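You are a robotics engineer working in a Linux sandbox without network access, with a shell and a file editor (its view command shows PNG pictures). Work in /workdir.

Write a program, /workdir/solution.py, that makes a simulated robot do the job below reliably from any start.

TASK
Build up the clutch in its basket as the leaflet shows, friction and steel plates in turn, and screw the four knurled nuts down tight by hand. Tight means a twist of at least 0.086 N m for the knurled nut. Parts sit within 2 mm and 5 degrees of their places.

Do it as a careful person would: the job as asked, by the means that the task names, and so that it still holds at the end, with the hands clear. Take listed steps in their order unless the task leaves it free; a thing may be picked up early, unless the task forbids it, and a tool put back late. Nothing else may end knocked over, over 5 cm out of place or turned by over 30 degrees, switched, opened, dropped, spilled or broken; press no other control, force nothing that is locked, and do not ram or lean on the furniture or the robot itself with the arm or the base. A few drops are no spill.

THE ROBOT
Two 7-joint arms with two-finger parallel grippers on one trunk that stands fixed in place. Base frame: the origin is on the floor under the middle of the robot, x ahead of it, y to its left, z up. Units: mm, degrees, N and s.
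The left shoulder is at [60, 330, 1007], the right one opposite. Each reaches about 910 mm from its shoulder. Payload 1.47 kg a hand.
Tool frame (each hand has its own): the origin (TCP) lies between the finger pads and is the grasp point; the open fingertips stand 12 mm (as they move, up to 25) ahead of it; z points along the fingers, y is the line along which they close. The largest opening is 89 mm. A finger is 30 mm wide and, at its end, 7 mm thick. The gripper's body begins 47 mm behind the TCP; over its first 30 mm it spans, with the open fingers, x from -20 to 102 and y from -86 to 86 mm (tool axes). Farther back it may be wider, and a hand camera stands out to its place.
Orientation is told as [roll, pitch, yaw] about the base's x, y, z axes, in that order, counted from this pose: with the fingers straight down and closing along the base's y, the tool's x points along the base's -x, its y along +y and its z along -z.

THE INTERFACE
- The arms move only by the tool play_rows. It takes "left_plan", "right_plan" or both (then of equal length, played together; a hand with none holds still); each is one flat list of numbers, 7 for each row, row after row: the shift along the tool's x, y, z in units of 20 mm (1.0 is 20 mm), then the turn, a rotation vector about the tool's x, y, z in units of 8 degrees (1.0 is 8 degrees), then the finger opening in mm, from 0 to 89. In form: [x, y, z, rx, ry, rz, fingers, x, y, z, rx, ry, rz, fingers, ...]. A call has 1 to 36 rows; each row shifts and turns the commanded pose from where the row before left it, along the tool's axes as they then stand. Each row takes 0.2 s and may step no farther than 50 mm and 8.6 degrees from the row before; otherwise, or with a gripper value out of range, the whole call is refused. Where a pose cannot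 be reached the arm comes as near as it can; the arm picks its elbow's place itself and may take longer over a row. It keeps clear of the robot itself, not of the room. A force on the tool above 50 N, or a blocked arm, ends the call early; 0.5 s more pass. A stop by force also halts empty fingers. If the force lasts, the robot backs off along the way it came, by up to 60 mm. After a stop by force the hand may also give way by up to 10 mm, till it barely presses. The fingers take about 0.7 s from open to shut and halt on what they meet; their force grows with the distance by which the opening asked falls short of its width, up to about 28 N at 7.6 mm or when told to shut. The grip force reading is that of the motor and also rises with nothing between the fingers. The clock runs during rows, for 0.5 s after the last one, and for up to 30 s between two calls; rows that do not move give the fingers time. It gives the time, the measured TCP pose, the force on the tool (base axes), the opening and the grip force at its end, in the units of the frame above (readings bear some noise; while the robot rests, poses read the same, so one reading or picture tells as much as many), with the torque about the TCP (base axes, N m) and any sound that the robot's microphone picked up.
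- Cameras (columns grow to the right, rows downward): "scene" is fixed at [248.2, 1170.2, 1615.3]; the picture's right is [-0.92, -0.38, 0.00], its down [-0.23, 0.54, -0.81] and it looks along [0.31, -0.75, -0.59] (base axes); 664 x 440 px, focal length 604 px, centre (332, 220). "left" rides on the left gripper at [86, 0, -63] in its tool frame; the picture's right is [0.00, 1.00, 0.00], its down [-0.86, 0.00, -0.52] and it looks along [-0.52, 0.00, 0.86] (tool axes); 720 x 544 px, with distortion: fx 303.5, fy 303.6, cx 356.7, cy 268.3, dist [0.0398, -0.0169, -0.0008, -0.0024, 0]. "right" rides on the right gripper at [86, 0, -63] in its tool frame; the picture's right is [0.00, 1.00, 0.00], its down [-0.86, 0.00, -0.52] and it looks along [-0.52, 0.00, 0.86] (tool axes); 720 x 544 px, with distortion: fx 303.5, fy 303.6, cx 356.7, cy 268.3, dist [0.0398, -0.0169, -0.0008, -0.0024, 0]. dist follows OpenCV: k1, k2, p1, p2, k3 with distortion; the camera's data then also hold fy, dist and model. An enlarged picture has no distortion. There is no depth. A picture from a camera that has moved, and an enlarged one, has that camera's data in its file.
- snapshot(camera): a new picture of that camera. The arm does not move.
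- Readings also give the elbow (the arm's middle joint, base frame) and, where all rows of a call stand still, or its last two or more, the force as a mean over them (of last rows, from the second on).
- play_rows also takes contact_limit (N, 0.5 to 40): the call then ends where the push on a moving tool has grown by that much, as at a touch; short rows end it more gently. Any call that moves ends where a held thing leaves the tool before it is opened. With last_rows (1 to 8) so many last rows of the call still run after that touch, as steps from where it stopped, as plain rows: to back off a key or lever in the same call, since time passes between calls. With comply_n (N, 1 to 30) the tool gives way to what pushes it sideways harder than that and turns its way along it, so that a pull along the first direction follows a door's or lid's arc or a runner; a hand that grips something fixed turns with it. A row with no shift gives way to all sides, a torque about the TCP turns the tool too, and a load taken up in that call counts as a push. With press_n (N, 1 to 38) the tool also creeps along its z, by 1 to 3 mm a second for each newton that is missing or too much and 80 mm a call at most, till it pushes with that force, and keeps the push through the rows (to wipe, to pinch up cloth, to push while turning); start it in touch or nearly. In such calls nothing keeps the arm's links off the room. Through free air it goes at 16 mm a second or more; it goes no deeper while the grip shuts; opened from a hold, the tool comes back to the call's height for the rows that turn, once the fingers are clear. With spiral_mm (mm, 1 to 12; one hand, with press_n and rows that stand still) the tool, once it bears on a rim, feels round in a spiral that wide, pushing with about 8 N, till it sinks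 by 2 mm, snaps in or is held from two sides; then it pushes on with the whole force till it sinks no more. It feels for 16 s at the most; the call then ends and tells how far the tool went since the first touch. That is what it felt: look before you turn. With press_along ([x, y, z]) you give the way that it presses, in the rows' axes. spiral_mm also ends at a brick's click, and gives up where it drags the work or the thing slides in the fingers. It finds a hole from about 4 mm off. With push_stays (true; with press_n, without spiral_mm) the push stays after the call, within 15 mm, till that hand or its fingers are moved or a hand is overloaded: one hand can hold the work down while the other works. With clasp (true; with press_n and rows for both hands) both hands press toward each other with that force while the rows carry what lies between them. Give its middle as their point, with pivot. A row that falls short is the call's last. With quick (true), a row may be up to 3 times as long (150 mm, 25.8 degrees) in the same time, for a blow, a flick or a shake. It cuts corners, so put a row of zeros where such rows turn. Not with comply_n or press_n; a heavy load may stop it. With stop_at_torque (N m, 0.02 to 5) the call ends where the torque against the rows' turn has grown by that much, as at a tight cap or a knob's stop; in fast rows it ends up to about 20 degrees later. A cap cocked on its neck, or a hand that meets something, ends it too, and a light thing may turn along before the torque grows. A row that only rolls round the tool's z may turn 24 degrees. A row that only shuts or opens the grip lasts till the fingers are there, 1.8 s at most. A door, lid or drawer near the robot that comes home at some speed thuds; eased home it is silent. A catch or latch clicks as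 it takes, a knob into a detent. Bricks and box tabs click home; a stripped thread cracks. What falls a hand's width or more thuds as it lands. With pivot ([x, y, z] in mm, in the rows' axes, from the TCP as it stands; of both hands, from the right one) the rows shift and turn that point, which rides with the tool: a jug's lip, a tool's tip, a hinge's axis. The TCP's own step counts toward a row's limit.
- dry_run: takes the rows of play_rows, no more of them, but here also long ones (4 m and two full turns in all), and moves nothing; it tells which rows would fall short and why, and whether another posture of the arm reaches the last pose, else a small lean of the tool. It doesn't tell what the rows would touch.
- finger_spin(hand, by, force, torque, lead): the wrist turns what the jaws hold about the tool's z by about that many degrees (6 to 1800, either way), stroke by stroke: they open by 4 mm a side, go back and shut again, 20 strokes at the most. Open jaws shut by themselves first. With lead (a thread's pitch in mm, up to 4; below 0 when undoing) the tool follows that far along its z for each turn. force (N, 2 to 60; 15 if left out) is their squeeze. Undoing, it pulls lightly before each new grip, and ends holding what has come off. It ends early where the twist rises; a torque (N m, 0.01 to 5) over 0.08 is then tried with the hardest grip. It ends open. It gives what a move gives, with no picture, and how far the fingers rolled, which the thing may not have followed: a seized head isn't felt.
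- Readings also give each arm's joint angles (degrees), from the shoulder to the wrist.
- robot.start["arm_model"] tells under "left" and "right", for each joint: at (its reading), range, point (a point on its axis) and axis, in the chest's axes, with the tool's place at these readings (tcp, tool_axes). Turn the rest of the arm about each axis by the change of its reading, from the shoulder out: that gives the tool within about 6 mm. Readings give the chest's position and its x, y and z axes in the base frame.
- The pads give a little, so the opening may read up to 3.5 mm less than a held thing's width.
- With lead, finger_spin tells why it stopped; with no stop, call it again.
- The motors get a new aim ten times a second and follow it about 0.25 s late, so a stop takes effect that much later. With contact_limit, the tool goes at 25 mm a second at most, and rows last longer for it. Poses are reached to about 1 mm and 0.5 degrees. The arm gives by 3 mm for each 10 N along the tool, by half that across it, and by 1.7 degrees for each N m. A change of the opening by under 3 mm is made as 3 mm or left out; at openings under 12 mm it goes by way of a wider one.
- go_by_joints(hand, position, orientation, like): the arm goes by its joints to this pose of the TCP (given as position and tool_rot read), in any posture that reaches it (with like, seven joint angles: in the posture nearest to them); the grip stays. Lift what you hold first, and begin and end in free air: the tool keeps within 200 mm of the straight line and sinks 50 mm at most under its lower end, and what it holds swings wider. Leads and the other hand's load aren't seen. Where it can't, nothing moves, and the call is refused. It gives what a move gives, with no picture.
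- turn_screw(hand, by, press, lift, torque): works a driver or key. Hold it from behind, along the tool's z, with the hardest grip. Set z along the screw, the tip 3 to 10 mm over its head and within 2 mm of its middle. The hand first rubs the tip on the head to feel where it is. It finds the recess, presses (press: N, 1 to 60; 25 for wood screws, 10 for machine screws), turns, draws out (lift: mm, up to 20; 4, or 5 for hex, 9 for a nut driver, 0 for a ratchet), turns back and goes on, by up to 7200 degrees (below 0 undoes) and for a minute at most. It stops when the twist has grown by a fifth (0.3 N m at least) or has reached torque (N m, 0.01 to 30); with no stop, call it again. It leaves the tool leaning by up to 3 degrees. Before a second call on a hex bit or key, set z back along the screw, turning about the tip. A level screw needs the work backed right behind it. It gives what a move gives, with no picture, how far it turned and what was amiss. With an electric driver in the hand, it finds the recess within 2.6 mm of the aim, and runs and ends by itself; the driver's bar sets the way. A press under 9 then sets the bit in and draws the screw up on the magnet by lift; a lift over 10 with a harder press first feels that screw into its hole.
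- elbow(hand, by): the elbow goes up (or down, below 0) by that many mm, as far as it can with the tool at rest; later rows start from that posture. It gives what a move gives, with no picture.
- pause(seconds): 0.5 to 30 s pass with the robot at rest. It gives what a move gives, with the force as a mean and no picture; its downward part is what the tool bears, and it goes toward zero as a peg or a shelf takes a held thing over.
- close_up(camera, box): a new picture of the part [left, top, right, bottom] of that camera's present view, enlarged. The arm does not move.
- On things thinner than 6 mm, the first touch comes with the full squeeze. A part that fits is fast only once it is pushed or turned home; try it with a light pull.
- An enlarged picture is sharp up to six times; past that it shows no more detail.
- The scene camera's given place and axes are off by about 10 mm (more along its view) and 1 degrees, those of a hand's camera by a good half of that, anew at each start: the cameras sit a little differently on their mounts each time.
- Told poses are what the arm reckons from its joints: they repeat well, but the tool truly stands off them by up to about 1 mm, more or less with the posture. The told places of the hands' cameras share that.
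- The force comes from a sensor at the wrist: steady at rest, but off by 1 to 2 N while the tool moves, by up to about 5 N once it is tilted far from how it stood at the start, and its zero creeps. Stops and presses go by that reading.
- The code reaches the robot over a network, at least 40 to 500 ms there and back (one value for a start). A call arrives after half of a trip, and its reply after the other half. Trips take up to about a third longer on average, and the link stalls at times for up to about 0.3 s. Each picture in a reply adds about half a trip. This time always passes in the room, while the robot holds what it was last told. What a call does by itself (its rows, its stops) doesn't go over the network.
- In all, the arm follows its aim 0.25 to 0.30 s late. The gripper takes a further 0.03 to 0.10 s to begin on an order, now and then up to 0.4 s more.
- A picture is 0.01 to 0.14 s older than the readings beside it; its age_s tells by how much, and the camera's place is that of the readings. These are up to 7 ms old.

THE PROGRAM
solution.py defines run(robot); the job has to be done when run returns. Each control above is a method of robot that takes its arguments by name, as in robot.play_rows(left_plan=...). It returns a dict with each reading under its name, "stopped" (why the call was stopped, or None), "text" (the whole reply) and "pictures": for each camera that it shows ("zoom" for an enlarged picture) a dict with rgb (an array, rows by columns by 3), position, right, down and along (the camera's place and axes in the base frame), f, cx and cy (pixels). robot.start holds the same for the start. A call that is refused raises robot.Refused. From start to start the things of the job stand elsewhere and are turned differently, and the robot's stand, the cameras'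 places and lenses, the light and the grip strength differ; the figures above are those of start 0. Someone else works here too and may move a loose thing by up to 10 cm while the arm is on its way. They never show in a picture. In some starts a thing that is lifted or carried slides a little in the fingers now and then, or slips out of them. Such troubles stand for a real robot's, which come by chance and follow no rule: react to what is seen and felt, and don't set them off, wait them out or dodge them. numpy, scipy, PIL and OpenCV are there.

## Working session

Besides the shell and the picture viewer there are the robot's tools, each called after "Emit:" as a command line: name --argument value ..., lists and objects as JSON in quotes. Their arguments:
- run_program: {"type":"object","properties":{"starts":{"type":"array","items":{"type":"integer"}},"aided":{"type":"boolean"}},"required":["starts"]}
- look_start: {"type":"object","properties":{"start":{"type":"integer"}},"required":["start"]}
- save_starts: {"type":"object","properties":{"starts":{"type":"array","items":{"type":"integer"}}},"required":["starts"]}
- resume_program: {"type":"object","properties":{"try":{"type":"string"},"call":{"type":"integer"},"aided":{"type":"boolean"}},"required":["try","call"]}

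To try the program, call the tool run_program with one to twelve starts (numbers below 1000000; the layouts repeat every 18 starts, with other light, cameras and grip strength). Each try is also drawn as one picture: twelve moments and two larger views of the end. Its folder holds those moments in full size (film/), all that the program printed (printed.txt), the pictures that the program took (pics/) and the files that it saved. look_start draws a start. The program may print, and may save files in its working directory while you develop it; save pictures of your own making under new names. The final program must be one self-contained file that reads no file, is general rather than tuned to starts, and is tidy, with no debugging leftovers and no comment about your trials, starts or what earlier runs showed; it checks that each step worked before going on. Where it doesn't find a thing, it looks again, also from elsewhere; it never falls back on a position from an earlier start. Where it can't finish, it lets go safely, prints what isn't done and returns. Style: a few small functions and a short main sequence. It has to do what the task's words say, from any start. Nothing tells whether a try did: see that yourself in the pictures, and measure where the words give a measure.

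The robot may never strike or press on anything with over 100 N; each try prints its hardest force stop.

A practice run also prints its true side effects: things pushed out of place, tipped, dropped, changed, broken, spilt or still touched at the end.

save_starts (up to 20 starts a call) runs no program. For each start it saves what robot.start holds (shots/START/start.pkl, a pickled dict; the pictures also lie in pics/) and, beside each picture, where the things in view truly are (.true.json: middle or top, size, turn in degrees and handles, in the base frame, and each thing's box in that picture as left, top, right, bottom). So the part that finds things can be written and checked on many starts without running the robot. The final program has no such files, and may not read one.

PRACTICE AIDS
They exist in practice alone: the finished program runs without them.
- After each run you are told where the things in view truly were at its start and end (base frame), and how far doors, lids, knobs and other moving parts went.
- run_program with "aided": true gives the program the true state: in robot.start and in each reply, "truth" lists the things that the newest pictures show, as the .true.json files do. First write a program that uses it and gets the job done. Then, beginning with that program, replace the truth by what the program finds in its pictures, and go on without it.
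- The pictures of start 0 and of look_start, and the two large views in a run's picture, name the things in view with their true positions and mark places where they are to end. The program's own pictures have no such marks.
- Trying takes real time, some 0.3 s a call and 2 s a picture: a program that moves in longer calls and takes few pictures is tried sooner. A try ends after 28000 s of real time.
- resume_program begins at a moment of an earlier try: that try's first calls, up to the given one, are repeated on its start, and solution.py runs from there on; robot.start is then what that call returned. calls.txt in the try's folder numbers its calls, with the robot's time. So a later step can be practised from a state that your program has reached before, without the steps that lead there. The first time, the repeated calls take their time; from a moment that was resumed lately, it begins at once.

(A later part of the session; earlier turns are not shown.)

```bash
cd /workdir; cat dev/t6.py dev/t7.py dev/t8.py dev/t9.py dev/t10.py dev/t11.py; grep -n "def " dev/lib2.py
```

```text
def run(robot):
    L=Arm(robot,'left')
    L.exact(tool([785,160,880],-13,16,0),grip=40)
    S=np.array([767.7,176.8,834]); th=8
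    S=L.see(arc(1.95,0,n=20),T(S),40,'stud',[3,3,.2,.01,.01,.01])[:3,3]
    h=take_round(L,M_NUT,at(607,121,758),14,7,16,20,th,'n')
    L.see(M_NUT,L.pose@h,50,'nb',[3,3,3,2,2,.01])
    goal=at(*S,yaw(L.pose@h))
    L.go(up(goal,20)@inv(h),step=30); L.exact(up(goal,4)@inv(h)); L.look(S,60,'n0')
    L.go(up(L.aim,-10),step=1,contact_limit=3); L.st('down'); print(vec(inv(goal)@L.pose@h),L.r['text'])
    L.look(S,60,'n1'); scene(L,S,'n2',25)
    for k in range(6):
        a0=L.aim; L.path([T(S)@at(0,0,-.25*i/12,-7.5*i)@T(-S)@a0 for i in range(1,13)],3); L.st('turned')
        L.jaws(22,3); N=L.see(M_NUT,at(*S),50,f'n{k+3}',[.3,.3,5,1,1,.01],reaches=(40,30,20,12,8,5,3,2))
        a0=L.aim; L.path([T(S)@at(0,0,0,7.5*i)@T(-S)@a0 for i in range(1,13)],2); L.jaws(0,3); L.st('regrip')
    L.jaws(22,3); scene(L,S,'n9',25); L.jaws(22,1)
def run(robot):
    R=Arm(robot,'right')
    for row in ([.004,0,0,0,0,0],[.014,0,0,0,0,0],[0,.016,0,0,0,0],[0,0,.0024,0,0,0],[0,0,0,0,0,.004],[0,0,0,0,0,.014],[0,0,0,0,0,.034],[.2,0,0,0,0,.3]):
        a=R.pose; R.r=robot.play_rows(right_plan=(row+[40])*33+([0]*6+[40])*3); M=np.eye(4)
        for i in range(33): M=M@T(np.array(row[:3])*20,rv(np.array(row[3:])*8))
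        print(row,vec(inv(a)@R.pose),vec(M))
    L=Arm(robot,'left'); L.r=R.r
    S=np.array([767.8,176.6,838.])
    L.exact(tool(S,-13,4,tip(16)),grip=24); L.st('at')
    for i in range(3):
        L.r=robot.finger_spin(hand='left',by=360,lead=1.0,torque=.12); print(L.r['text'][L.r['text'].index('chest axes'):]); L.aim=L.pose; L.st('spun'); print([k for k in L.r if not k.startswith('right')])
        L.see(M_NUT,at(*S[:2],L.pose[2,3]-32),50,f'n{i}',[.3,.3,5,1,1,.01],reaches=(40,30,20,12,8,5,3,2))
    scene(L,S,'n9',25)
def run(robot):
    R=Arm(robot,'right'); L=Arm(robot,'left')
    R.go(T(R.aim[:3,3],lean(45,0)),settle=3)
    for row in ([.003,0,0,0,0,0],[0,0,0,0,0,.0005],[0,0,0,0,0,.0018]):
        a=R.pose
        for k in range(1 if row[0] else 3): R.r=robot.play_rows(right_plan=(row+[40])*33+([0]*6+[40])*3)
        print(row,vec(inv(a)@R.pose))
    S=np.array([767.8,176.6,838.])
    for i in range(6):
        L.r=robot.finger_spin(hand='left',by=360,lead=1.0,torque=.12); print(L.r['text'][L.r['text'].index('chest axes')+60:]); L.aim=L.pose; L.st('spun')
        L.see(M_NUT,at(*S[:2],L.pose[2,3]-34),50,f'n{i}',[.3,.3,5,1,1,.01],reaches=(20,12,8,5,3,2))
        if L.r['stopped'] or L.r['fingers rolled']<350: break
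    scene(L,S,'n9',25)
def run(robot):
    L=Arm(robot,'left')
    S=np.array([767.8,176.7,834.5]); th=18
    def tw():
        F=np.array(L.get('force')); M=np.array(L.get('moment'))+np.cross((L.pose[:3,3]-S)/1000,F); return F,M
    L.go(up(L.aim,15))
    for k in range(4):
        L.exact(tool(S,30,th,tip(16)),grip=23); print('open',*tw()); L.jaws(0,3); print('grip',*tw(),L.get('gripper_width'))
        for i in range(1,11):
            L.go(tool(S,30-8*i,th,tip(16)),n=1,ang=9,settle=2); print(k,8*i,round(yaw(L.pose),1),*tw(),L.get('gripper_width'),L.r['text'].split('chest axes')[1][60:].strip())
        L.jaws(23,3); print('rel',*tw())
        print([ (t['centre'],t['yaw']) for t in robot.snapshot(camera='left')['truth'] if t['name']=='knurled nut' and t['centre'][2]>800])
import time
def run(robot):
    L=Arm(robot,'left'); t0=time.time()
    S=np.array([767.8,176.7,833.5])
    def nut(): return [t['yaw'] for t in robot.snapshot(camera='left')['truth'] if t['name']=='knurled nut' and t['centre'][2]>800]
    def pose(az): 
        M=tool(S,-13,3,tip(16)); return T(S)@at(0,0,0,az)@T(-S)@M
    def mz(): return round(L.get('moment')[2]+np.cross((L.pose[:3,3]-S)/1000,L.get('force'))[2],3)
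    L.exact(pose(30),grip=23); print(time.time()-t0)
    for tq in (.02,.03):
        L.go(pose(30),settle=1); L.go(pose(-30),ang=5,settle=0,stop_at_torque=tq); print('open',tq,round(yaw(L.pose)+13),mz())
    for tq in (.04,.06,.07,.08,.09,.1,.11,.12,.14,.16):
        for k in range(3):
            L.go(pose(30),grip=23,settle=1); b=mz(); L.jaws(0,2); L.go(pose(-30),ang=5,settle=0,stop_at_torque=tq); st=L.r['stopped']; m=mz(); a=round(30-13-yaw(L.pose)); L.jaws(23,2)
            print('tq',tq,'turned',a,'stop',bool(st),'mz',round(m-b,3),'nut',nut(),round(time.time()-t0),L.r['clock'])
            if st or tq>.085: break
    L.go(pose(0))
    for tq in (.15,.25):
        L.r=robot.finger_spin(hand='left',by=180,lead=1.0,torque=tq,force=60); print(L.r['text'][L.r['text'].index('chest axes')+60:],nut(),round(time.time()-t0),L.r['clock'])
def run(robot):
    MOUNT['left']=MOUNT['right']=[0]*6
    L=Arm(robot,'left'); R=Arm(robot,'right')
    L.go(T([520,330,1050],rpy(0,0,85)),settle=0); R.go(T([520,-300,1050],rpy(0,0,-85)),settle=0)
    tr={}
    def truth(A):
        for t in robot.snapshot(camera=A.side)['truth']: tr.setdefault(t['name'],{})[tuple(t['centre'])]=t
    def cal(A,P,tag):
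        for i,(az,th,h,d) in enumerate(((0,15,200,(0,0)),(0,15,120,(0,40)),(-45,15,70,(0,0)),(-45,0,130,(0,-30)),(0,0,70,(0,0)),(45,0,130,(0,30)),(45,18,70,(0,0)),(0,18,70,(0,-30)))):
            A.go(tool(np.r_[P[:2]+d,750+h],az,th,0),settle=3); A.st(f'{tag}{i}'); A.look(np.r_[P[:2],750],170,f'{tag}{i}')
    R.go(T([633,-200,987],lean(0,15)),settle=3); R.st('sr'); R.look([690,-170,750],380,'sr'); truth(R)
    st=min((np.array(k) for k in tr['steel plate']),key=lambda p:p[0]+p[1]); cal(R,st,'cr')
    for n,p in (('pp',np.array(list(tr['pressure plate'])[0])),('st',max((np.array(k) for k in tr['steel plate']),key=lambda p:p[0]))):
        R.go(tool(np.r_[p[:2],910],5,15,0),settle=3); R.st(n); R.look(np.r_[p[:2],750],260,n)
    R.go(T([560,-330,950],lean(0,0)),settle=0)
    L.go(T([633,420,987],lean(0,15)),settle=3); L.st('s0'); L.look([690,430,750],380,'s0'); truth(L)
    fr=min((np.array(k) for k in tr['friction plate']),key=lambda p:p[0]+p[1]); cal(L,fr,'cl')
    L.go(T([633,130,987],lean(0,15)),settle=3); L.st('s1'); L.look([690,130,750],380,'s1'); truth(L)
    li=np.array(list(tr['clutch lifter'])[0]); hub=np.array(list(tr['clutch hub'])[0])
    for n,p,h,size,az in (('board0',li,910,260,0),('board1',li,860,150,-13),('hub0',hub,910,260,0),('hub1',hub,880,150,-38),('bk0',[785,160,776],930,260,-13),('bk1',[785,160,776],880,150,-45)):
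        L.go(tool(np.r_[p[:2],h],az,15,0),settle=3); L.st(n); L.look(p,size,n)
    truth(L); pickle.dump(tr,open('truth.pkl','wb'))
5:def rpy(r,p,y): return Rot.from_euler('xyz',[r,p,y],degrees=True).as_matrix()@R0
6:def lean(az,th): return rpy(0,th,180+az)
7:def rv(v): return Rot.from_rotvec(v,degrees=True).as_matrix()
8:def rz(a): return rv([0,0,a])
9:def T(p=(0,0,0),R=np.eye(3)):
12:def at(x,y,z,yaw=0): return T((x,y,z),rz(yaw))
13:def vec(M): return np.r_[M[:3,3],Rot.from_matrix(M[:3,:3]).as_rotvec(degrees=True)]
14:def up(M,d): return T(Z*d)@M
15:def tip(w): return 24.4-54.7+np.sqrt(54.7**2-((w-18)/2)**2)
18:    def __init__(s,c,mount):
22:    def mount(s,m): s.pose=s.told@T(m[:3],rv(m[3:6])); return s
23:    def proj(s,P):
25:def arc(r,z,a0=0,a1=360,n=40,c=(0,0)):
27:def line(p,q,n=3):
30:def place(E,M): return np.c_[E[:,:3]@M[:3,:3].T+M[:3,3],E[:,3:]@M[:3,:3].T]
31:def around(n,*E,a0=0):
33:def tooth(r0,r1,w,z,n=3): return np.vstack([line((r1,-w*.85,z),(r1,w*.85,z),n+1),line((r0,w,z),(r1,w,z),n),line((r0,-w,z),(r1,-w,z),n)])
43:def find_edges(c,E,reach):
57:def solve(fn,x,reaches,prior):
70:def fit(views,E,M,prior=FLAT,reaches=(12,8,6,4,3,2,2)):
74:def draw(c,E,name=None):
80:    def __init__(s,robot,side):
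83:    def pose(s): return T(s.r[s.side+'_position'],rpy(*s.r[s.side+'_tool_rot']))
84:    def get(s,k): return s.r[s.side+'_'+k]
85:    def path(s,poses,settle=0,**k):
99:    def sync(s,k=.4):
101:    def exact(s,M,tol=.45,tries=4,**k):
107:    def go(s,M,grip=None,step=40,ang=8,n=None,settle=2,**k):
112:    def jaws(s,w,n=3): s.grip=w; return s.path([],n)
113:    def st(s,tag=''): print(tag,s.pose[:3,3],'err',vec(s.pose)[:3]-vec(s.aim)[:3],vec(s.pose@inv(s.aim))[3:],'F',s.get('force'),s.get('moment'),'w',s.get('gripper_width'),s.get('grip_force'),'J',np.round(s.get('joint angles')).astype(int),s.r['clock'])
114:    def look(s,Q,size,name=None):
120:    def see(s,E,M,size,name,prior=FLAT,**k):
123:def save(name,r): pickle.dump(r,open(name+'.pkl','wb'))
124:def scene(A,Q,name,h=44):
127:def tool(G,az,th,zt):
130:def yaw(M): return np.degrees(np.arctan2(M[1,0],M[0,0]))
131:def wrap(a,p): return (a+p/2)%p-p/2
132:def unit(a): return np.array([np.cos(np.radians(a)),np.sin(np.radians(a)),0])
133:def take_plate(A,E,P,direction,th,rmid,tag):
143:def drop_plate(L,E,hold,B,period,z,tag):
155:def relay_plate(R,E,hold,spot,rackdir,tag):
162:def clearance(G,w,P):
165:def studs(H,z0=21): return place(around(4,line((25,0,z0),(25,0,58),30),a0=45),H)[:,:3]
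167:def slack(G,side):
170:def take_round(A,E,P,h,depth,dia,az,th,tag,size=50,prior=[5,5,.5,.01,.01,.01],opening=10,off=0):
```

```bash
cd /workdir; for r in 015 016 017 018 019 020 021; do echo "=== $r"; head -c 5000 runs/${r}_start0/printed.txt | cut -c1-250 | head -60; done
```

```text
=== 015
  exact 2 [ 0.16 -0.14 -0.07  0.14 -0.   -0.2 ]
  see hub [785.61 159.38 775.6    0.     0.     0.2 ] moved [ 0.31  0.29 -0.4   0.    0.    0.9 ] 0.71
  see la [653.58  82.42 742.23  -0.     0.     0.  ] moved [ 0.08 -0.08 -0.07 -0.    0.    0.  ] 0.49
  exact 0 [ 0.21 -0.35  0.16 -0.08  0.1  -0.1 ]
at [651.   85.8 786.1] err [0.41 0.38 0.28] [-0.14 -0.    0.08] F [-0.8, -0.4, 0.0] [0.06, -0.1, 0.03] w 26.1 0.0 J [ 43  43 -26  94  32  41 -44] 302.6
gripped [651.2  85.5 785.6] err [ 0.61  0.08 -0.22] [-0.14 -0.    0.08] F [-0.9, -0.5, 0.0] [0.08, -0.12, 0.04] w 15.9 27.9 J [ 43  43 -26  94  32  41 -44] 304.2
  see lb [650.83  84.82 837.41  -0.43  -0.14   0.  ] moved [-2.15  2.9  -4.99 -0.43 -0.14 -0.  ] 0.84
  exact 0 [ 0.07 -0.64  0.    0.01  0.01 -0.13]
  see lc [786.01 159.84 842.97  -0.13  -0.09   0.13] moved [-0.09  0.06 -0.04 -0.12 -0.1  -0.  ] 0.8
  exact 0 [ 0.47 -0.42  0.   -0.    0.16 -0.14]
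STOP stopped in row 11 (left hand): the force on the tool changed
down [787.  158.1 841.6] err [ 1.32 -0.93 -0.02] [-0.13 -0.09  0.13] F [-0.4, -0.6, 0.3] [0.04, -0.08, 0.03] w 15.9 27.9 J [ 21  66 -24  41  29  69 -42] 315.7
[ 1.4  -1.05 12.27 -0.13 -0.09  0.13]
open [786.6 158.6 841.5] err [ 0.92 -0.43 -0.12] [-0.13 -0.09  0.13] F [-1.7, -0.6, 0.4] [0.05, -0.13, 0.03] w 18.3 0.0 J [ 21  65 -24  41  29  69 -42] 317.8
  see le [785.56 157.61 780.32   0.     0.     0.  ] moved [-0.05 -1.77 -0.68  0.    0.    0.  ] 0.04
  see pra [ 742.85 -213.55  747.46    0.      0.      3.75] moved [-0.65 -0.01 -1.54  0.    0.   -0.05] 0.7
  exact 0 [-0.22  0.04  0.22 -0.07 -0.1  -0.2 ]
at [ 739.1 -214.   785.1] err [-0.38 -0.15  0.05] [-0.11  0.09  0.19] F [0.1, 0.1, 0.4] [-0.01, 0.02, -0.02] w 44.7 0.0 J [ 24  52 -20  76  20  48  -6] 327.9
gripped [ 739.4 -214.   785.1] err [-0.08 -0.15  0.05] [-0.11  0.09 -0.31] F [0.2, 0.0, 0.5] [-0.02, 0.01, -0.02] w 24.9 28.2 J [ 24  52 -20  76  20  48  -5] 329.5
  see prb [ 744.09 -213.62  848.8     0.11   -0.12    3.2 ] moved [ 1.19 -0.24 -0.2   0.11 -0.22 -0.55] 0.6
  exact 0 [ 0.31 -0.44  0.15  0.    0.12  0.02]
STOP stopped in row 6 (right hand): the force on the tool changed
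relay down [614.  -56.8 785. ] err [0.52 0.15 0.04] [ 0.01 -0.12 -0.02] F [-0.1, -0.2, 0.5] [0.05, 0.05, 0.0] w 24.9 27.9 J [ 47  39 -23  98  17  39  16] 339.8
  see pa [618.84 -56.6  750.22   0.    -0.     0.05] moved [ 0.84  0.4   1.22  0.   -0.    0.05] 0.18
STOP stopped in row 3 (left hand): the force on the tool passed i
STOP stopped in row 4 (left hand): the arm was blocked (hand on s
  exact 3 [ 13.81  -2.73 -26.51  -0.28   1.5   -0.09]
STOP stopped in row 7 (left hand): the force on the tool passed i
at [625.9 -58.2 836.6] err [ 3.81 -1.28  4.73] [-0.52 -0.11 -0.12] F [-2.3, 0.1, 4.4] [0.03, -0.01, 0.02] w 23.5 0.0 J [ 49  44 -21  82  24  46 -25] 359.4
gripped [625.5 -58.1 835.2] err [ 3.41 -1.18  3.33] [-0.59 -0.18 -0.12] F [-0.6, -0.6, 0.6] [0.04, -0.09, 0.05] w 15.9 25.1 J [ 49  44 -21  83  24  45 -25] 361.2
  see pb [611.29 -51.27 803.86  -2.05   5.37   1.31] moved [-0.16 -0.18 -1.76 -3.11  4.74  1.14] 0.2
  see pc [788.8  159.5  853.09   2.94  -0.71  -2.  ] moved [-0.54  1.73 -5.49  3.72 -0.27 -1.97] 0.12
  exact 3 [ 0.17  0.48 -0.47  0.24 -0.12  0.01]
down [786.1 157.3 905.4] err [ 0.07 -0.05  0.19] [ 0.1  -0.03  0.02] F [-0.7, -0.6, -0.1] [0.09, -0.09, 0.05] w 15.9 25.2 J [ 22  52 -20  57  26  60 -43] 378.1
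[-0.01  0.13 14.48  0.25 -0.08  0.06]
  see pd [787.35 157.07 814.46   2.23  -2.15  -1.09] moved [ 1.74 -2.44  2.89  1.97 -2.08 -1.35] 0.13
open [786.2 157.  905.2] err [ 0.17 -0.35 -0.01] [-0.18 -0.18 -0.  ] F [-0.8, -0.4, 0.2] [0.06, -0.1, 0.05] w 28.4 0.1 J [ 22  52 -20  57  26  60 -43] 380.2
  see pe [786.77 157.65 807.03  -0.02   0.01   0.2 ] moved [ 1.16 -1.73  9.94 -0.02  0.01 -0.  ] 0.16
  see sp0a [699.31  44.66 757.85  -0.    -0.    -0.  ] moved [ 1.81  0.66  0.25 -0.   -0.   -0.  ] 0.41
  exact 0 [-0.26  0.13  0.06 -0.33  0.1   0.1 ]
at [693.   46.3 796.9] err [0.24 0.12 0.87] [-0.3  -0.03 -0.18] F [-1.0, -0.5, 0.0] [0.08, -0.13, 0.05] w 24.4 0.2 J [ 47  49 -29  85  29  37  -5] 391.0
gripped [693.   46.3 797. ] err [0.24 0.12 0.97] [-0.3  -0.03 -0.18] F [-0.8, -0.5, 0.2] [0.08, -0.1, 0.04] w 14.8 27.4 J [ 47  49 -29  85  29  37  -5] 392.6
  see sp0b [698.83  44.43 855.66  -0.82  -2.44   0.  ] moved [-0.28 -0.43 -1.24 -0.82 -2.44  0.  ] 0.44
  exact 2 [ 0.28  0.21 -0.36  0.26 -0.03 -0.05]
down [798.8 143.  851.1] err [-0.26 -0.25  0.01] [ 0.24 -0.02  0.1 ] F [-0.8, -0.6, 0.3] [0.09, -0.1, 0.05] w 14.8 27.8 J [ 25  63 -26  46  26  61  -8] 406.2
[-0.25 -0.07  8.01  0.24 -0.02  0.1 ]
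  see sp0e [803.71 142.34 802.02  -0.    -0.     0.02] moved [ 0.36  0.57 -0.18 -0.   -0.    0.  ] 0.07
  see sp1a [697.89  84.43 758.14   0.     0.    -0.  ] moved [ 0.89  0.93  0.54  0.    0.   -0.  ] 0.55
  exact 2 [ 0.19  0.44 -0.44 -0.03  0.2   0.1 ]
at [691.1  86.3 796.1] err [-0.24  0.36  0.07] [-0.02 -0.1  -0.1 ] F [-0.9, -0.4, 0.2] [0.07, -0.11, 0.04] w 24.9 0.1 J [ 45  46 -29  91  30  34  -9] 420.8
=== 016
  exact 2 [ 0.16 -0.14 -0.07  0.14 -0.   -0.2 ]
  see hub [785.61 159.38 775.61   0.     0.     0.21] moved [ 0.31  0.28 -0.39  0.    0.    0.91] 0.71
  see la [653.57  82.42 742.25  -0.     0.     0.  ] moved [ 0.07 -0.08 -0.05 -0.    0.    0.  ] 0.44
  exact 0 [ 0.36  0.35 -0.26  0.23 -0.1  -0.2 ]
at [643.4  92.4 784.9] err [-0.42  0.23 -0.09] [ 0.21 -0.07  0.23] F [-0.7, -0.5, -0.2] [0.07, -0.11, 0.03] w 26.1 0.0 J [ 44  42 -27  94  31  43 -42] 302.5
gripped [643.4  92.4 784.9] err [-0.42  0.23 -0.09] [ 0.21 -0.07  0.23] F [-0.9, -0.5, 0.1] [0.07, -0.13, 0.04] w 15.9 27.9 J [ 44  42 -27  94  31  43 -42] 304.3
hold [   8.26    0.07   44.15 -163.48   67.36  -11.41]
  see lb [651.95  83.42 839.49  -0.35  -0.31   0.  ] moved [-1.87  1.45 -3.31 -0.35 -0.31 -0.  ] 0.61
  exact 0 [ 0.31  0.   -0.06 -0.    0.   -0.  ]
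  see lc [784.18 160.73 840.15  -0.46  -0.25   0.  ] moved [-1.64  1.56 -2.95 -0.46 -0.25 -0.  ] 0.56
  exact 0 [ 0.2   0.42 -0.28  0.01 -0.   -0.1 ]
STOP stopped in row 9 (left hand): the force on the tool changed 
down [776.1 168.7 838.8] err [ 0.71 -0.61 -0.03] [-0.   0.   0.1] F [-1.0, -0.5, -0.2] [0.08, -0.07, 0.03] w 15.9 27.9 J [ 22  62 -25  47  28  68 -43] 315.6
[ 0.73 -0.59 15.2  -0.    0.    0.1 ]
open [776.  169.7 839.4] err [0.61 0.39 0.57] [-0.07 -0.07 -0.  ] F [-0.4, -0.4, -0.1] [0.06, -0.05, 0.02] w 20.3 0.0 J [ 22  62 -25  48  28  68 -43] 317.6
  see le [788.87 155.33 791.43   0.     0.    -0.  ] moved [ 3.26 -4.05 10.43  0.    0.   -0.  ] 0.67
  see pra [ 743.72 -213.73  748.86    0.     -0.      3.76] moved [ 0.21 -0.24 -0.14  0.   -0.   -0.04] 0.73
  exact 0 [-0.32 -0.15 -0.19 -0.1  -0.2  -0.  ]
at [ 740.1 -213.6  785. ] err [-0.26  0.42 -0.05] [-0.12  0.19 -0.01] F [0.3, 0.2, 0.3] [-0.02, 0.04, -0.02] w 44.7 0.0 J [ 24  52 -20  75  20  48  -5] 327.7
gripped [ 740.1 -213.6  785.1] err [-0.26  0.42  0.05] [-0.12  0.19 -0.01] F [0.2, 0.0, 0.2] [-0.03, 0.02, -0.02] w 24.9 27.5 J [ 24  52 -20  75  20  48  -5] 329.3
hold [  -1.33    0.38   36.26 -179.56   -1.93  -12.24]
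  see prb [ 743.96 -214.04  849.24    0.06   -0.1     3.74] moved [ 0.05 -0.29  0.34  0.06 -0.1  -0.02] 0.58
  exact 0 [-0.16  0.41 -0.45  0.19 -0.1  -0.23]
STOP stopped in row 6 (right hand): the force on the tool changed
relay down [614.9 -57.2 785.1] err [ 0.48 -0.51  0.03] [0.16 0.1  0.26] F [-0.1, 0.3, 0.0] [-0.04, 0.04, -0.02] w 24.9 27.9 J [ 47  39 -23  98  17  39  15] 339.6
  see pa [619.37 -56.56 747.79  -0.    -0.    -0.42] moved [ 1.37  0.44 -1.21 -0.   -0.   -0.42] 0.69
  exact 0 [ 0.29 -0.27  0.26 -0.23 -0.    0.2 ]
at [610.2 -47.1 784.6] err [ 0.92 -0.63  0.08] [-0.14  0.14 -0.23] F [-0.6, -0.4, 0.2] [0.06, -0.08, 0.04] w 44.4 0.1 J [ 51  48 -23  84  26  46 -26] 354.1
gripped [610.2 -47.1 784.6] err [ 0.92 -0.63  0.08] [-0.14  0.14 -0.23] F [-0.9, -0.6, 0.3] [0.06, -0.1, 0.04] w 24.9 27.7 J [ 51  48 -23  84  26  46 -26] 355.9
hold [   8.09    0.03   37.09 -163.1    67.22  -11.29]
  see pb [619.31 -56.24 848.15  -0.12  -0.07  -0.35] moved [ 0.32 -0.2  -1.45 -0.12 -0.07  0.07] 0.63
  see pc [786.25 158.79 857.52  -0.03  -0.07   0.19] moved [-0.07  0.04 -0.09 -0.04 -0.14 -0.06] 0.55
  exact 1 [ 0.31  0.13 -0.35  0.03  0.07  0.02]
down [775.9 168.8 834.4] err [-0.31  0.03  1.09] [-0.03 -0.21 -0.11] F [1.1, 0.2, 0.8] [0.08, -0.09, 0.0] w 24.9 27.2 J [ 20  62 -21  47  25  67 -42] 370.8
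[-0.19 -0.01  0.13 -0.03 -0.21 -0.11]
  see pd [784.88 159.52 797.12  -0.1   -0.09   0.44] moved [-0.54  0.15 -0.12 -0.07  0.12  0.34] 0.5
open [775.7 168.3 833.2] err [-0.51 -0.47 -0.11] [-0.03 -0.21 -0.11] F [-0.8, -0.3, 0.2] [0.06, -0.09, 0.03] w 28.7 0.0 J [ 21  62 -21  47  25  67 -42] 372.8
  see pe [784.95 159.51 796.81  -0.32  -0.     0.12] moved [-0.66  0.13 -0.3  -0.32 -0.   -0.1 ] 0.57
  see sp0a [698.78  44.06 757.8   -0.     0.    -0.  ] moved [ 1.28  0.06  0.2  -0.    0.   -0.  ] 0.38
  exact 1 [ 0.5  -0.26  0.17 -0.13 -0.    0.1 ]
at [692.7  45.6 796.4] err [0.47 0.03 0.37] [-0.09  0.02 -0.13] F [-1.0, -0.4, 0.2] [0.07, -0.13, 0.05] w 24.1 0.1 J [ 48  50 -31  85  31  38  -5] 385.1
gripped [692.7  45.6 796.6] err [0.47 0.03 0.57] [-0.09  0.02  0.37] F [-0.9, -0.5, 0.4] [0.07, -0.11, 0.04] w 14.8 27.6 J [ 49  50 -31  85  31  38  -5] 386.7
hold [  -4.73    0.11   39.22 -175.37   19.38  -24.63]
  see sp0b [697.99  44.16 855.63  -0.    -2.2    0.  ] moved [-0.62  0.29 -1.97 -0.   -2.2   0.  ] 0.49
  exact 0 [ 0.08 -0.32  0.03 -0.    0.   -0.  ]
down [797.1 143.  848.6] err [-0.15 -0.2  -0.61] [-0.   0.  -0.1] F [-0.9, -0.4, 0.2] [0.08, -0.12, 0.05] w 14.8 27.9 J [ 29  60 -29  55  30  55 -10] 397.3
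[-0.15 -0.21  7.39 -0.    0.   -0.1 ]
  see sp0e [803.78 141.06 804.71  -0.    -0.    -0.  ] moved [ 0.42 -0.71  2.5  -0.   -0.   -0.  ] 0.65
  see sp1a [697.61  84.07 758.29   0.     0.    -0.  ] moved [ 0.61  0.57  0.69  0.    0.   -0.  ] 0.52
  exact 0 [-0.21  0.22  0.28  0.15 -0.1  -0.19]
at [690.7  85.9 796.4] err [-0.36  0.32  0.37] [0.12 0.08 0.23] F [-1.0, -0.6, 0.5] [0.1, -0.11, 0.05] w 24.9 0.0 J [ 47  47 -31  90  32 
=== 017
  exact 1 [ 0.18  0.37  0.05  0.1   0.   -0.  ]
  see stud [767.93 176.55 834.     0.     0.    -0.  ] moved [ 0.23 -0.25  0.    0.    0.   -0.  ] 0.31
  see na [608.3 121.2 758.   -0.    0.   -0. ] moved [ 1.3  0.2  0.  -0.   0.  -0. ] 0.83
  exact 0 [-0.05 -0.28  0.25 -0.09 -0.2  -0.1 ]
at [605.2 120.1 789.1] err [ 0.09  0.06 -0.05] [-0.16  0.15  0.09] F [-0.5, -0.5, 0.1] [0.08, -0.06, 0.02] w 25.5 0.0 J [ 61  41 -43 105  33  41  22] 489.1
gripped [605.2 120.  789.2] err [ 0.09 -0.04  0.05] [-0.16  0.15  0.09] F [-0.5, -0.5, 0.1] [0.08, -0.06, 0.03] w 15.9 27.9 J [ 61  41 -43 105  33  41  22] 490.7
hold [ -0.94  -0.12  31.36 175.6   31.11  12.  ]
  see nb [605.66 119.74 854.97  -0.86   1.45   0.  ] moved [-2.68 -1.56 -3.23 -0.86  1.45  0.  ] 0.58
  exact 0 [ 0.35  0.38 -0.35  0.   -0.    0.  ]
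STOP stopped in row 7 (left hand): the force on the tool changed 
down [765.2 176.3 863.2] err [ 0.41  0.85 -0.  ] [0.09 0.03 0.01] F [-0.5, 0.0, 0.0] [0.11, -0.08, 0.03] w 15.9 28.3 J [ 32  60 -39  53  31  69  22] 501.4
[ 0.39  0.9  -2.    0.09  0.03  0.01] clock: 501.4
left_position: [765.2, 176.3, 863.2]
left_tool_rot: [0.0, 7.8, -159.9]
left_force: [-0.5, 0.0, 0.0]
left_moment: [0.11, -0.08, 0.03]
left_gripper_width: 15.9
left_grip_force: 28.3
left_joint angles: [31.6, 60.0, -38.6, 53.0, 30.9, 68.9, 21.7]
left_elbow: [310.8, 213.9, 1118.2]
right_position: [561.3, -331.3, 949.0]
right_tool_rot: [-0.1, 0.0, -179.7]
right_force: [0.4, -0.1, 0.2]
right_moment: [0.01, 0.05, -0.01]
right_gripper_width: 40.0
right_grip_force: 0.0
right_joint angles: [32.2, 8.3, -34.1, 111.5, 5.4, 61.7, -4.4]
right_elbow: [148.0, -309.0, 1291.1]
left joints allow a turn about the tool's z of: [210.0, -160.0]
chest position: [0.1, 0.0, 1007.1]
chest axes: [[1.0, 0.0, 0.0], [0.0, 1.0, 0.0], [0.0, 0.0, 1.0]]
stopped in row 7 (left hand): the force on the tool changed by as much as was asked; the commanded pose now lies on the row's line, as far along as the tool got
turned [766.6 179.1 862.9] err [-0.24 -0.59 -0.05] [-0.03  0.09  0.29] F [-3.3, -0.5, -0.1] [0.07, -0.09, 0.02] w 15.9 27.9 J [ 17  61 -17  44  22  74 -67] 506.4
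  see n3 [767.76 176.49 830.97   0.03  -0.23   0.  ] moved [-0.18 -0.05 -3.03  0.03 -0.23  0.  ] 0.74
regrip [764.5 176.  863.3] err [-0.29  0.55  0.35] [-0.06 -0.13 -0.11] F [-1.9, 0.9, 0.0] [0.1, -0.12, 0.04] w 15.9 27.7 J [ 31  59 -37  54  29  68  22] 513.6
turned [766.  179.6 863.1] err [-0.84 -0.09  0.4 ] [0.  0.  0.1] F [-0.3, -0.3, 0.0] [0.13, -0.11, 0.03] w 15.9 28.0 J [ 17  60 -17  45  23  74 -67] 517.4
  see n4 [767.57 176.48 830.34  -0.17  -0.73  -0.  ] moved [-0.37 -0.06 -3.66 -0.17 -0.73 -0.  ] 0.76
regrip [763.7 175.8 863.1] err [-1.09  0.35  0.4 ] [-0.09 -0.03 -0.11] F [-0.8, -0.4, 0.0] [0.08, -0.1, 0.02] w 15.9 28.0 J [ 31  59 -36  54  29  68  22] 524.6
turned [765.7 180.1 862.8] err [-1.14  0.41  0.35] [ 0.06  0.13 -0.21] F [0.3, -0.2, -0.2] [0.09, -0.07, 0.02] w 15.9 27.8 J [ 17  60 -17  45  23  74 -67] 529.1
  see n5 [767.43 176.44 830.59  -0.12  -0.88   0.  ] moved [-0.5  -0.1  -3.41 -0.12 -0.88  0.  ] 0.69
regrip [763.3 175.8 863.6] err [-1.49  0.35  1.15] [-0.06 -0.13 -0.01] F [-0.6, -0.5, 0.2] [0.09, -0.08, 0.03] w 15.9 27.8 J [ 31  59 -37  54  29  68  22] 537.1
turned [765.5 180.5 863.2] err [-1.34  0.81  1.  ] [ 0.   0.  -0.2] F [0.7, -0.3, 0.2] [0.13, -0.1, 0.03] w 15.9 27.8 J [ 17  60 -17  45  23  74 -68] 540.9
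  see n6 [767.28 176.36 830.31  -0.    -0.85   0.  ] moved [-0.65 -0.19 -3.7  -0.   -0.85  0.  ] 0.68
regrip [763.1 175.9 863.5] err [-1.69  0.45  1.3 ] [-0.19 -0.07 -0.33] F [-0.6, -0.5, 0.0] [0.07, -0.1, 0.02] w 15.9 27.5 J [ 31  59 -37  55  29  68  22] 548.2
turned [765.3 180.5 863. ] err [-1.54  0.81  1.05] [-0.06 -0.13 -0.19] F [3.5, -0.3, 0.1] [0.08, -0.12, 0.07] w 15.9 27.4 J [ 17  59 -18  46  23  73 -68] 552.0
  see n7 [768.61 176.7  832.8   -0.47   1.52  -0.  ] moved [ 0.67  0.15 -1.2  -0.47  1.52 -0.  ] 0.12
regrip [762.3 175.7 863.8] err [-2.49  0.25  1.85] [-0.28 -0.1  -0.34] F [0.2, -2.4, 0.1] [0.04, -0.1, 0.01] w 15.9 28.5 J [ 30  58 -34  56  27  67  22] 559.6
turned [765.2 181.7 863.4] err [-1.64  2.01  1.7 ] [-0.12 -0.25  0.03] F [3.3, -0.5, -0.2] [0.13, -0.13, 0.08] w 15.9 27.8 J [ 16  59 -15  47  21  72 -67] 563.4
  see n8 [768.56 176.72 834.53  -0.39   2.01  -0.  ] moved [ 0.62  0.18  0.53 -0.39  2.01 -0.  ] 0.09
regrip [762.4 175.7 863.5] err [-2.39  0.25  1.8 ] [-0.41 -0.04 -0.25] F [0.3, -2.8, 0.0] [0.04, -0.15, 0.01] w 15.9 28.1 J [ 30  57 -32  56  25  66  23] 571.1
=== 018
[0.004, 0, 0, 0, 0, 0] [ 3.3  -0.18 -0.3  -0.    0.    0.  ] [2.64 0.   0.   0.   0.   0.  ]
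[0.014, 0, 0, 0, 0, 0] [ 9.9   0.45  0.2  -0.    0.    0.  ] [9.24 0.   0.   0.   0.   0.  ]
[0, 0.016, 0, 0, 0, 0] [-0.35  9.5  -0.02 -0.    0.    0.  ] [ 0.   10.56  0.    0.    0.    0.  ]
[0, 0, 0.0024, 0, 0, 0] [ 0.  0.  0. -0.  0.  0.] [0.   0.   1.58 0.   0.   0.  ]
[0, 0, 0, 0, 0, 0.004] [ 0.  0.  0. -0.  0.  1.] [0.   0.   0.   0.   0.   1.06]
[0, 0, 0, 0, 0, 0.014] [-0.   -0.1   0.   -0.    0.01  3.5 ] [0.  0.  0.  0.  0.  3.7]
[0, 0, 0, 0, 0, 0.034] [ 0.2  -0.01 -0.2  -0.1   0.01  9.2 ] [0.   0.   0.   0.   0.   8.98]
[0.2, 0, 0, 0, 0, 0.3] [95.06 75.83  0.1   0.05 -0.24 79.2 ] [95.41 75.62  0.    0.    0.   79.2 ]
  exact 0 [ 0.12 -0.66 -0.06  0.03  0.1  -0.4 ]
at [766.4 177.6 862.4] err [0.26 0.62 0.07] [-0.02 -0.1   0.4 ] F [-0.6, -0.8, 0.2] [0.12, -0.08, 0.03] w 24.4 0.1 J [ 22  61 -24  45  22  73  -8] 640.9
chest axes: [[1.0, 0.0, 0.0], [0.0, 1.0, 0.0], [0.0, 0.0, 1.0]]
fingers rolled: 360.0
strokes: 4
spun [765.5 177.2 862.3] err [0. 0. 0.] [ 0. -0. -0.] F [-0.5, -0.9, 0.1] [0.16, -0.06, 0.04] w 24.9 0.1 J [ 18  58 -12  47  11  71  -4] 667.8
['stopped', 'text', 'clock', 'left_position', 'left_tool_rot', 'left_force', 'left_mean force', 'left_moment', 'left_gripper_width', 'left_grip_force', 'left_joint angles', 'left_elbow', 'chest position', 'chest axes', 'fingers rolled', 'strokes', 't
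  see n0 [767.84 176.7  828.88  -0.11   0.26   0.  ] moved [ 0.04  0.1  -1.42 -0.11  0.26  0.  ] 0.8
chest axes: [[1.0, 0.0, 0.0], [0.0, 1.0, 0.0], [0.0, 0.0, 1.0]]
fingers rolled: 360.0
strokes: 4
spun [766.3 177.8 861.5] err [0. 0. 0.] [ 0. -0.  0.] F [-0.9, -1.0, 0.1] [0.16, -0.1, 0.03] w 24.9 0.2 J [15 58 -6 47  6 71 -3] 695.6
['stopped', 'text', 'clock', 'left_position', 'left_tool_rot', 'left_force', 'left_mean force', 'left_moment', 'left_gripper_width', 'left_grip_force', 'left_joint angles', 'left_elbow', 'chest position', 'chest axes', 'fingers rolled', 'strokes', 't
  see n1 [767.87 176.89 827.78  -0.39   0.24   0.  ] moved [ 0.07  0.29 -1.72 -0.39  0.24  0.  ] 0.77
chest axes: [[1.0, 0.0, 0.0], [0.0, 1.0, 0.0], [0.0, 0.0, 1.0]]
fingers rolled: 360.0
strokes: 4
spun [765.6 177.2 860.6] err [0. 0. 0.] [ 0. -0. -0.] F [-0.9, -0.7, 0.0] [0.12, -0.12, 0.03] w 24.9 0.0 J [14 58 -3 48  3 70 -2] 723.0
['stopped', 'text', 'clock', 'left_position', 'left_tool_rot', 'left_force', 'left_mean force', 'left_moment', 'left_gripper_width', 'left_grip_force', 'left_joint angles', 'left_elbow', 'chest position', 'chest axes', 'fingers rolled', 'strokes', 't
  see n2 [767.79 176.56 826.7    0.16   0.14  -0.  ] moved [-0.01 -0.04 -1.9   0.16  0.14 -0.  ] 0.8
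=== 019
[0.003, 0, 0, 0, 0, 0] [ 3.18  0.08 -0.31 -0.   -0.    0.  ]
[0, 0, 0, 0, 0, 0.0005] [-0.  0.  0. -0. -0.  0.]
[0, 0, 0, 0, 0, 0.0018] [-0.  0.  0.  0. -0.  1.]
0]]
fingers rolled: 163.0
strokes: 4
stopped: the twist at the wrist rose to the torque asked for
spun [765.1 177.6 860.8] err [0. 0. 0.] [-0.  0.  0.] F [-0.6, -0.8, -0.3] [0.13, -0.08, 0.03] w 24.9 0.1 J [ 13  58  -1  48   0  70 -11] 810.1
  see n0 [767.87 176.96 826.6   -0.41   0.14  -0.  ] moved [ 0.07  0.36 -0.2  -0.41  0.14 -0.  ] 0.72
=== 020
  exact 0 [ 0.07  0.04 -0.19 -0.1   0.1   0.  ]
open [-0.9 -0.8  0.2] [ 0.14 -0.11  0.03]
grip [-2.2  1.   0.4] [ 0.09 -0.17  0.02] 15.9
0 8 22.2 [-1.7  0.4  0.2] [ 0.12 -0.17  0.06] 15.9 
0 16 14.2 [-1.6  0.7 -0.1] [ 0.14 -0.15  0.06] 15.9 
0 24 6.1 [-1.1  0.6  0.2] [ 0.11 -0.13  0.09] 15.9 
0 32 -1.7 [-1.   0.1 -0.1] [ 0.17 -0.12  0.11] 15.9 
0 40 -9.9 [-1.2  0.1  0.1] [ 0.19 -0.14  0.11] 15.9 
0 48 -18.0 [-0.8  0.3  0.1] [ 0.15 -0.12  0.08] 15.9 
0 56 -25.9 [-0.6 -0.3  0.1] [ 0.18 -0.16  0.11] 15.9 
0 64 -34.0 [-0.6 -0.9 -0.1] [ 0.2  -0.12  0.14] 15.9 
0 72 -41.9 [-0.7 -0.6  0.1] [ 0.15 -0.14  0.09] 15.9 
0 80 -49.8 [-0.6 -0.7  0.2] [ 0.18 -0.12  0.15] 15.9 
rel [-0.6 -1.1  0. ] [ 0.2  -0.08  0.08]
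[([768.0, 178.0, 834.0], -74.0)]
  exact 0 [-0.31 -0.38 -0.1  -0.09 -0.2   0.29]
open [-1.  -0.7  0. ] [ 0.14 -0.14  0.03]
grip [-1.1  0.1  0.3] [ 0.12 -0.14  0.07] 15.7
1 8 22.3 [-2.   1.4  0.3] [ 0.06 -0.19  0.04] 15.7 
1 16 14.0 [-2.7  1.4  0.4] [ 0.09 -0.19  0.09] 15.7 , 1.0]]
1 24 6.1 [-2.6  1.7  0.1] [ 0.09 -0.19  0.12] 15.7 
1 32 -1.8 [-0.9  1.4  0.3] [ 0.11 -0.1   0.1 ] 15.7 
1 40 -9.9 [-2.5  2.   0.1] [ 0.04 -0.15  0.14] 15.7 
1 48 -17.9 [-0.4  0.5  0.2] [ 0.11 -0.1   0.14] 15.7 
1 56 -25.9 [-0.5 -0.1 -0.1] [ 0.17 -0.13  0.15] 15.7 
1 64 -33.8 [-3.3 -0.3  0.4] [ 0.18 -0.13  0.14] 15.7 
1 72 -41.9 [-0.3 -0.7 -0.1] [ 0.17 -0.13  0.15] 15.9 
1 80 -49.9 [-0.4  0.5 -0.1] [ 0.12 -0.12  0.14] 15.9 
rel [-0.9 -1.2 -0.1] [ 0.2  -0.13  0.09]
[([768.0, 177.0, 834.0], -140.0)]
  exact 3 [-0.21 -0.11 -0.18 -0.1   0.    0.  ]
open [-0.9 -0.9 -0.1] [ 0.16 -0.13  0.04]
grip [-2.4 -0.1  0.1] [ 0.18 -0.15  0.01] 15.7
2 8 22.1 [-0.1  1.4 -0.2] [ 0.1  -0.15  0.11] 15.9 , 1.0]]
2 16 14.0 [-1.1 -0.1  0.1] [ 0.17 -0.08  0.07] 15.9 
2 24 5.9 [-0.9  0.5 -0.3] [ 0.13 -0.1   0.12] 15.7 
2 32 -1.8 [-1.9  1.3 -0.8] [ 0.17 -0.11  0.16] 15.9 
2 40 -9.8 [-2.3  1.6 -0.1] [ 0.1  -0.13  0.14] 15.9 
2 48 -17.9 [ 1.1  0.4 -1.5] [ 0.2  -0.1   0.09] 15.9 
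2 56 -25.8 [-0.5  0.  -0.3] [ 0.19 -0.09  0.13] 15.7 
2 64 -34.0 [-2.1  1.2 -0.4] [ 0.17 -0.11  0.12] 15.9 
2 72 -42.0 [ 1.3 -0.3  0.8] [ 0.16 -0.06  0.1 ] 15.9 
2 80 -49.9 [0.5 0.4 2.3] [ 0.12 -0.07  0.12] 15.7 
rel [-0.6 -0.6 -0.1] [ 0.11 -0.08  0.06]
[([768.0, 177.0, 834.0], -151.0)]
  exact 1 [ 0.   -0.41  0.1   0.27  0.1   0.09]
open [-1.2 -0.8  0.1] [ 0.14 -0.17  0.02]
grip [-1.9 -0.5  0.2] [ 0.12 -0.1   0.03] 15.9
3 8 22.3 [-0.9  0.5 -0.3] [ 0.12 -0.15  0.08] 15.9 , 1.0]]
3 16 14.4 [-0.7  1.  -0.5] [ 0.13 -0.13  0.12] 15.7 , 1.0]]
3 24 6.3 [-1.5  0.2 -0.4] [ 0.18 -0.09  0.11] 15.9 
3 32 -2.0 [-0.8  0.4 -0.2] [ 0.16 -0.1   0.12] 15.9 
3 40 -9.9 [ 1.   0.1 -1. ] [ 0.15 -0.09  0.17] 15.7 
3 48 -17.7 [-0.6  0.5 -0.5] [ 0.15 -0.1   0.13] 15.9 
3 56 -26.0 [-0.6  0.2 -0.4] [ 0.12 -0.1   0.12] 15.9 
3 64 -34.0 [-1.4 -0.3 -0.5] [ 0.19 -0.14  0.13] 15.7 
3 72 -41.7 [-1.9 -1.   1. ] [ 0.18 -0.14  0.13] 15.9 
3 80 -49.9 [-0.9 -0.4  2.3] [ 0.17 -0.1   0.13] 15.9 
rel [-0.8 -0.8 -0.1] [ 0.15 -0.12  0.07]
[([768.0, 177.0, 834.0], -158.0)]
=== 021
  exact 0 [-0.28 -0.37 -0.06 -0.09 -0.1  -0.1 ]
1.9512453079223633
STOP stopped in row 8 (left hand): the torque grew by the amount 
open 0.02 -2 0.031
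open 0.03 -30 0.031
STOP stopped in row 3 (left hand): the torque grew by the amount 
tq 0.04 turned 8 stop True mz -0.02 nut [-6.0] 26 740.8
STOP stopped in row 3 (left hand): the torque grew by the amount 
tq 0.06 turned 6 stop True mz -0.02 nut [-11.0] 41 746.8
STOP stopped in row 3 (left hand): the torque grew by the amount 
tq 0.07 turned 12 stop True mz -0.03 nut [-23.0] 55 752.9
STOP stopped in row 7 (left hand): the torque grew by the amount 
tq 0.08 turned 28 stop True mz -0.039 nut [-45.0] 81 760.9
STOP stopped in row 3 (left hand): the torque grew by the amount 
tq 0.09 turned 10 stop True mz -0.03 nut [-55.0] 95 767.5
STOP stopped in row 3 (left hand): the torque grew by the amount 
tq 0.1 turned 9 stop True mz -0.051 nut [-64.0] 109 773.5
STOP stopped in row 3 (left hand): the torque grew by the amount 
tq 0.11 turned 10 stop True mz -0.039 nut [-70.0] 124 779.6
STOP stopped in row 7 (left hand): the torque grew by the amount 
tq 0.12 turned 29 stop True mz -0.05 nut [-87.0] 146 787.5
tq 0.14 turned 60 stop False mz 0.131 nut [-140.0] 175 797.4
STOP stopped in row 4 (left hand): the torque grew by the amount 
tq 0.16 turned 13 stop True mz -0.03 nut [-141.0] 191 805.1
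0]]
fingers rolled: 27.0
strokes: 2
stopped: the twist at the wrist rose to the torque asked for [-144.0] 232 821.6
0]]
fingers rolled: 180.0
strokes: 3 [-168.0] 281 841.7
```

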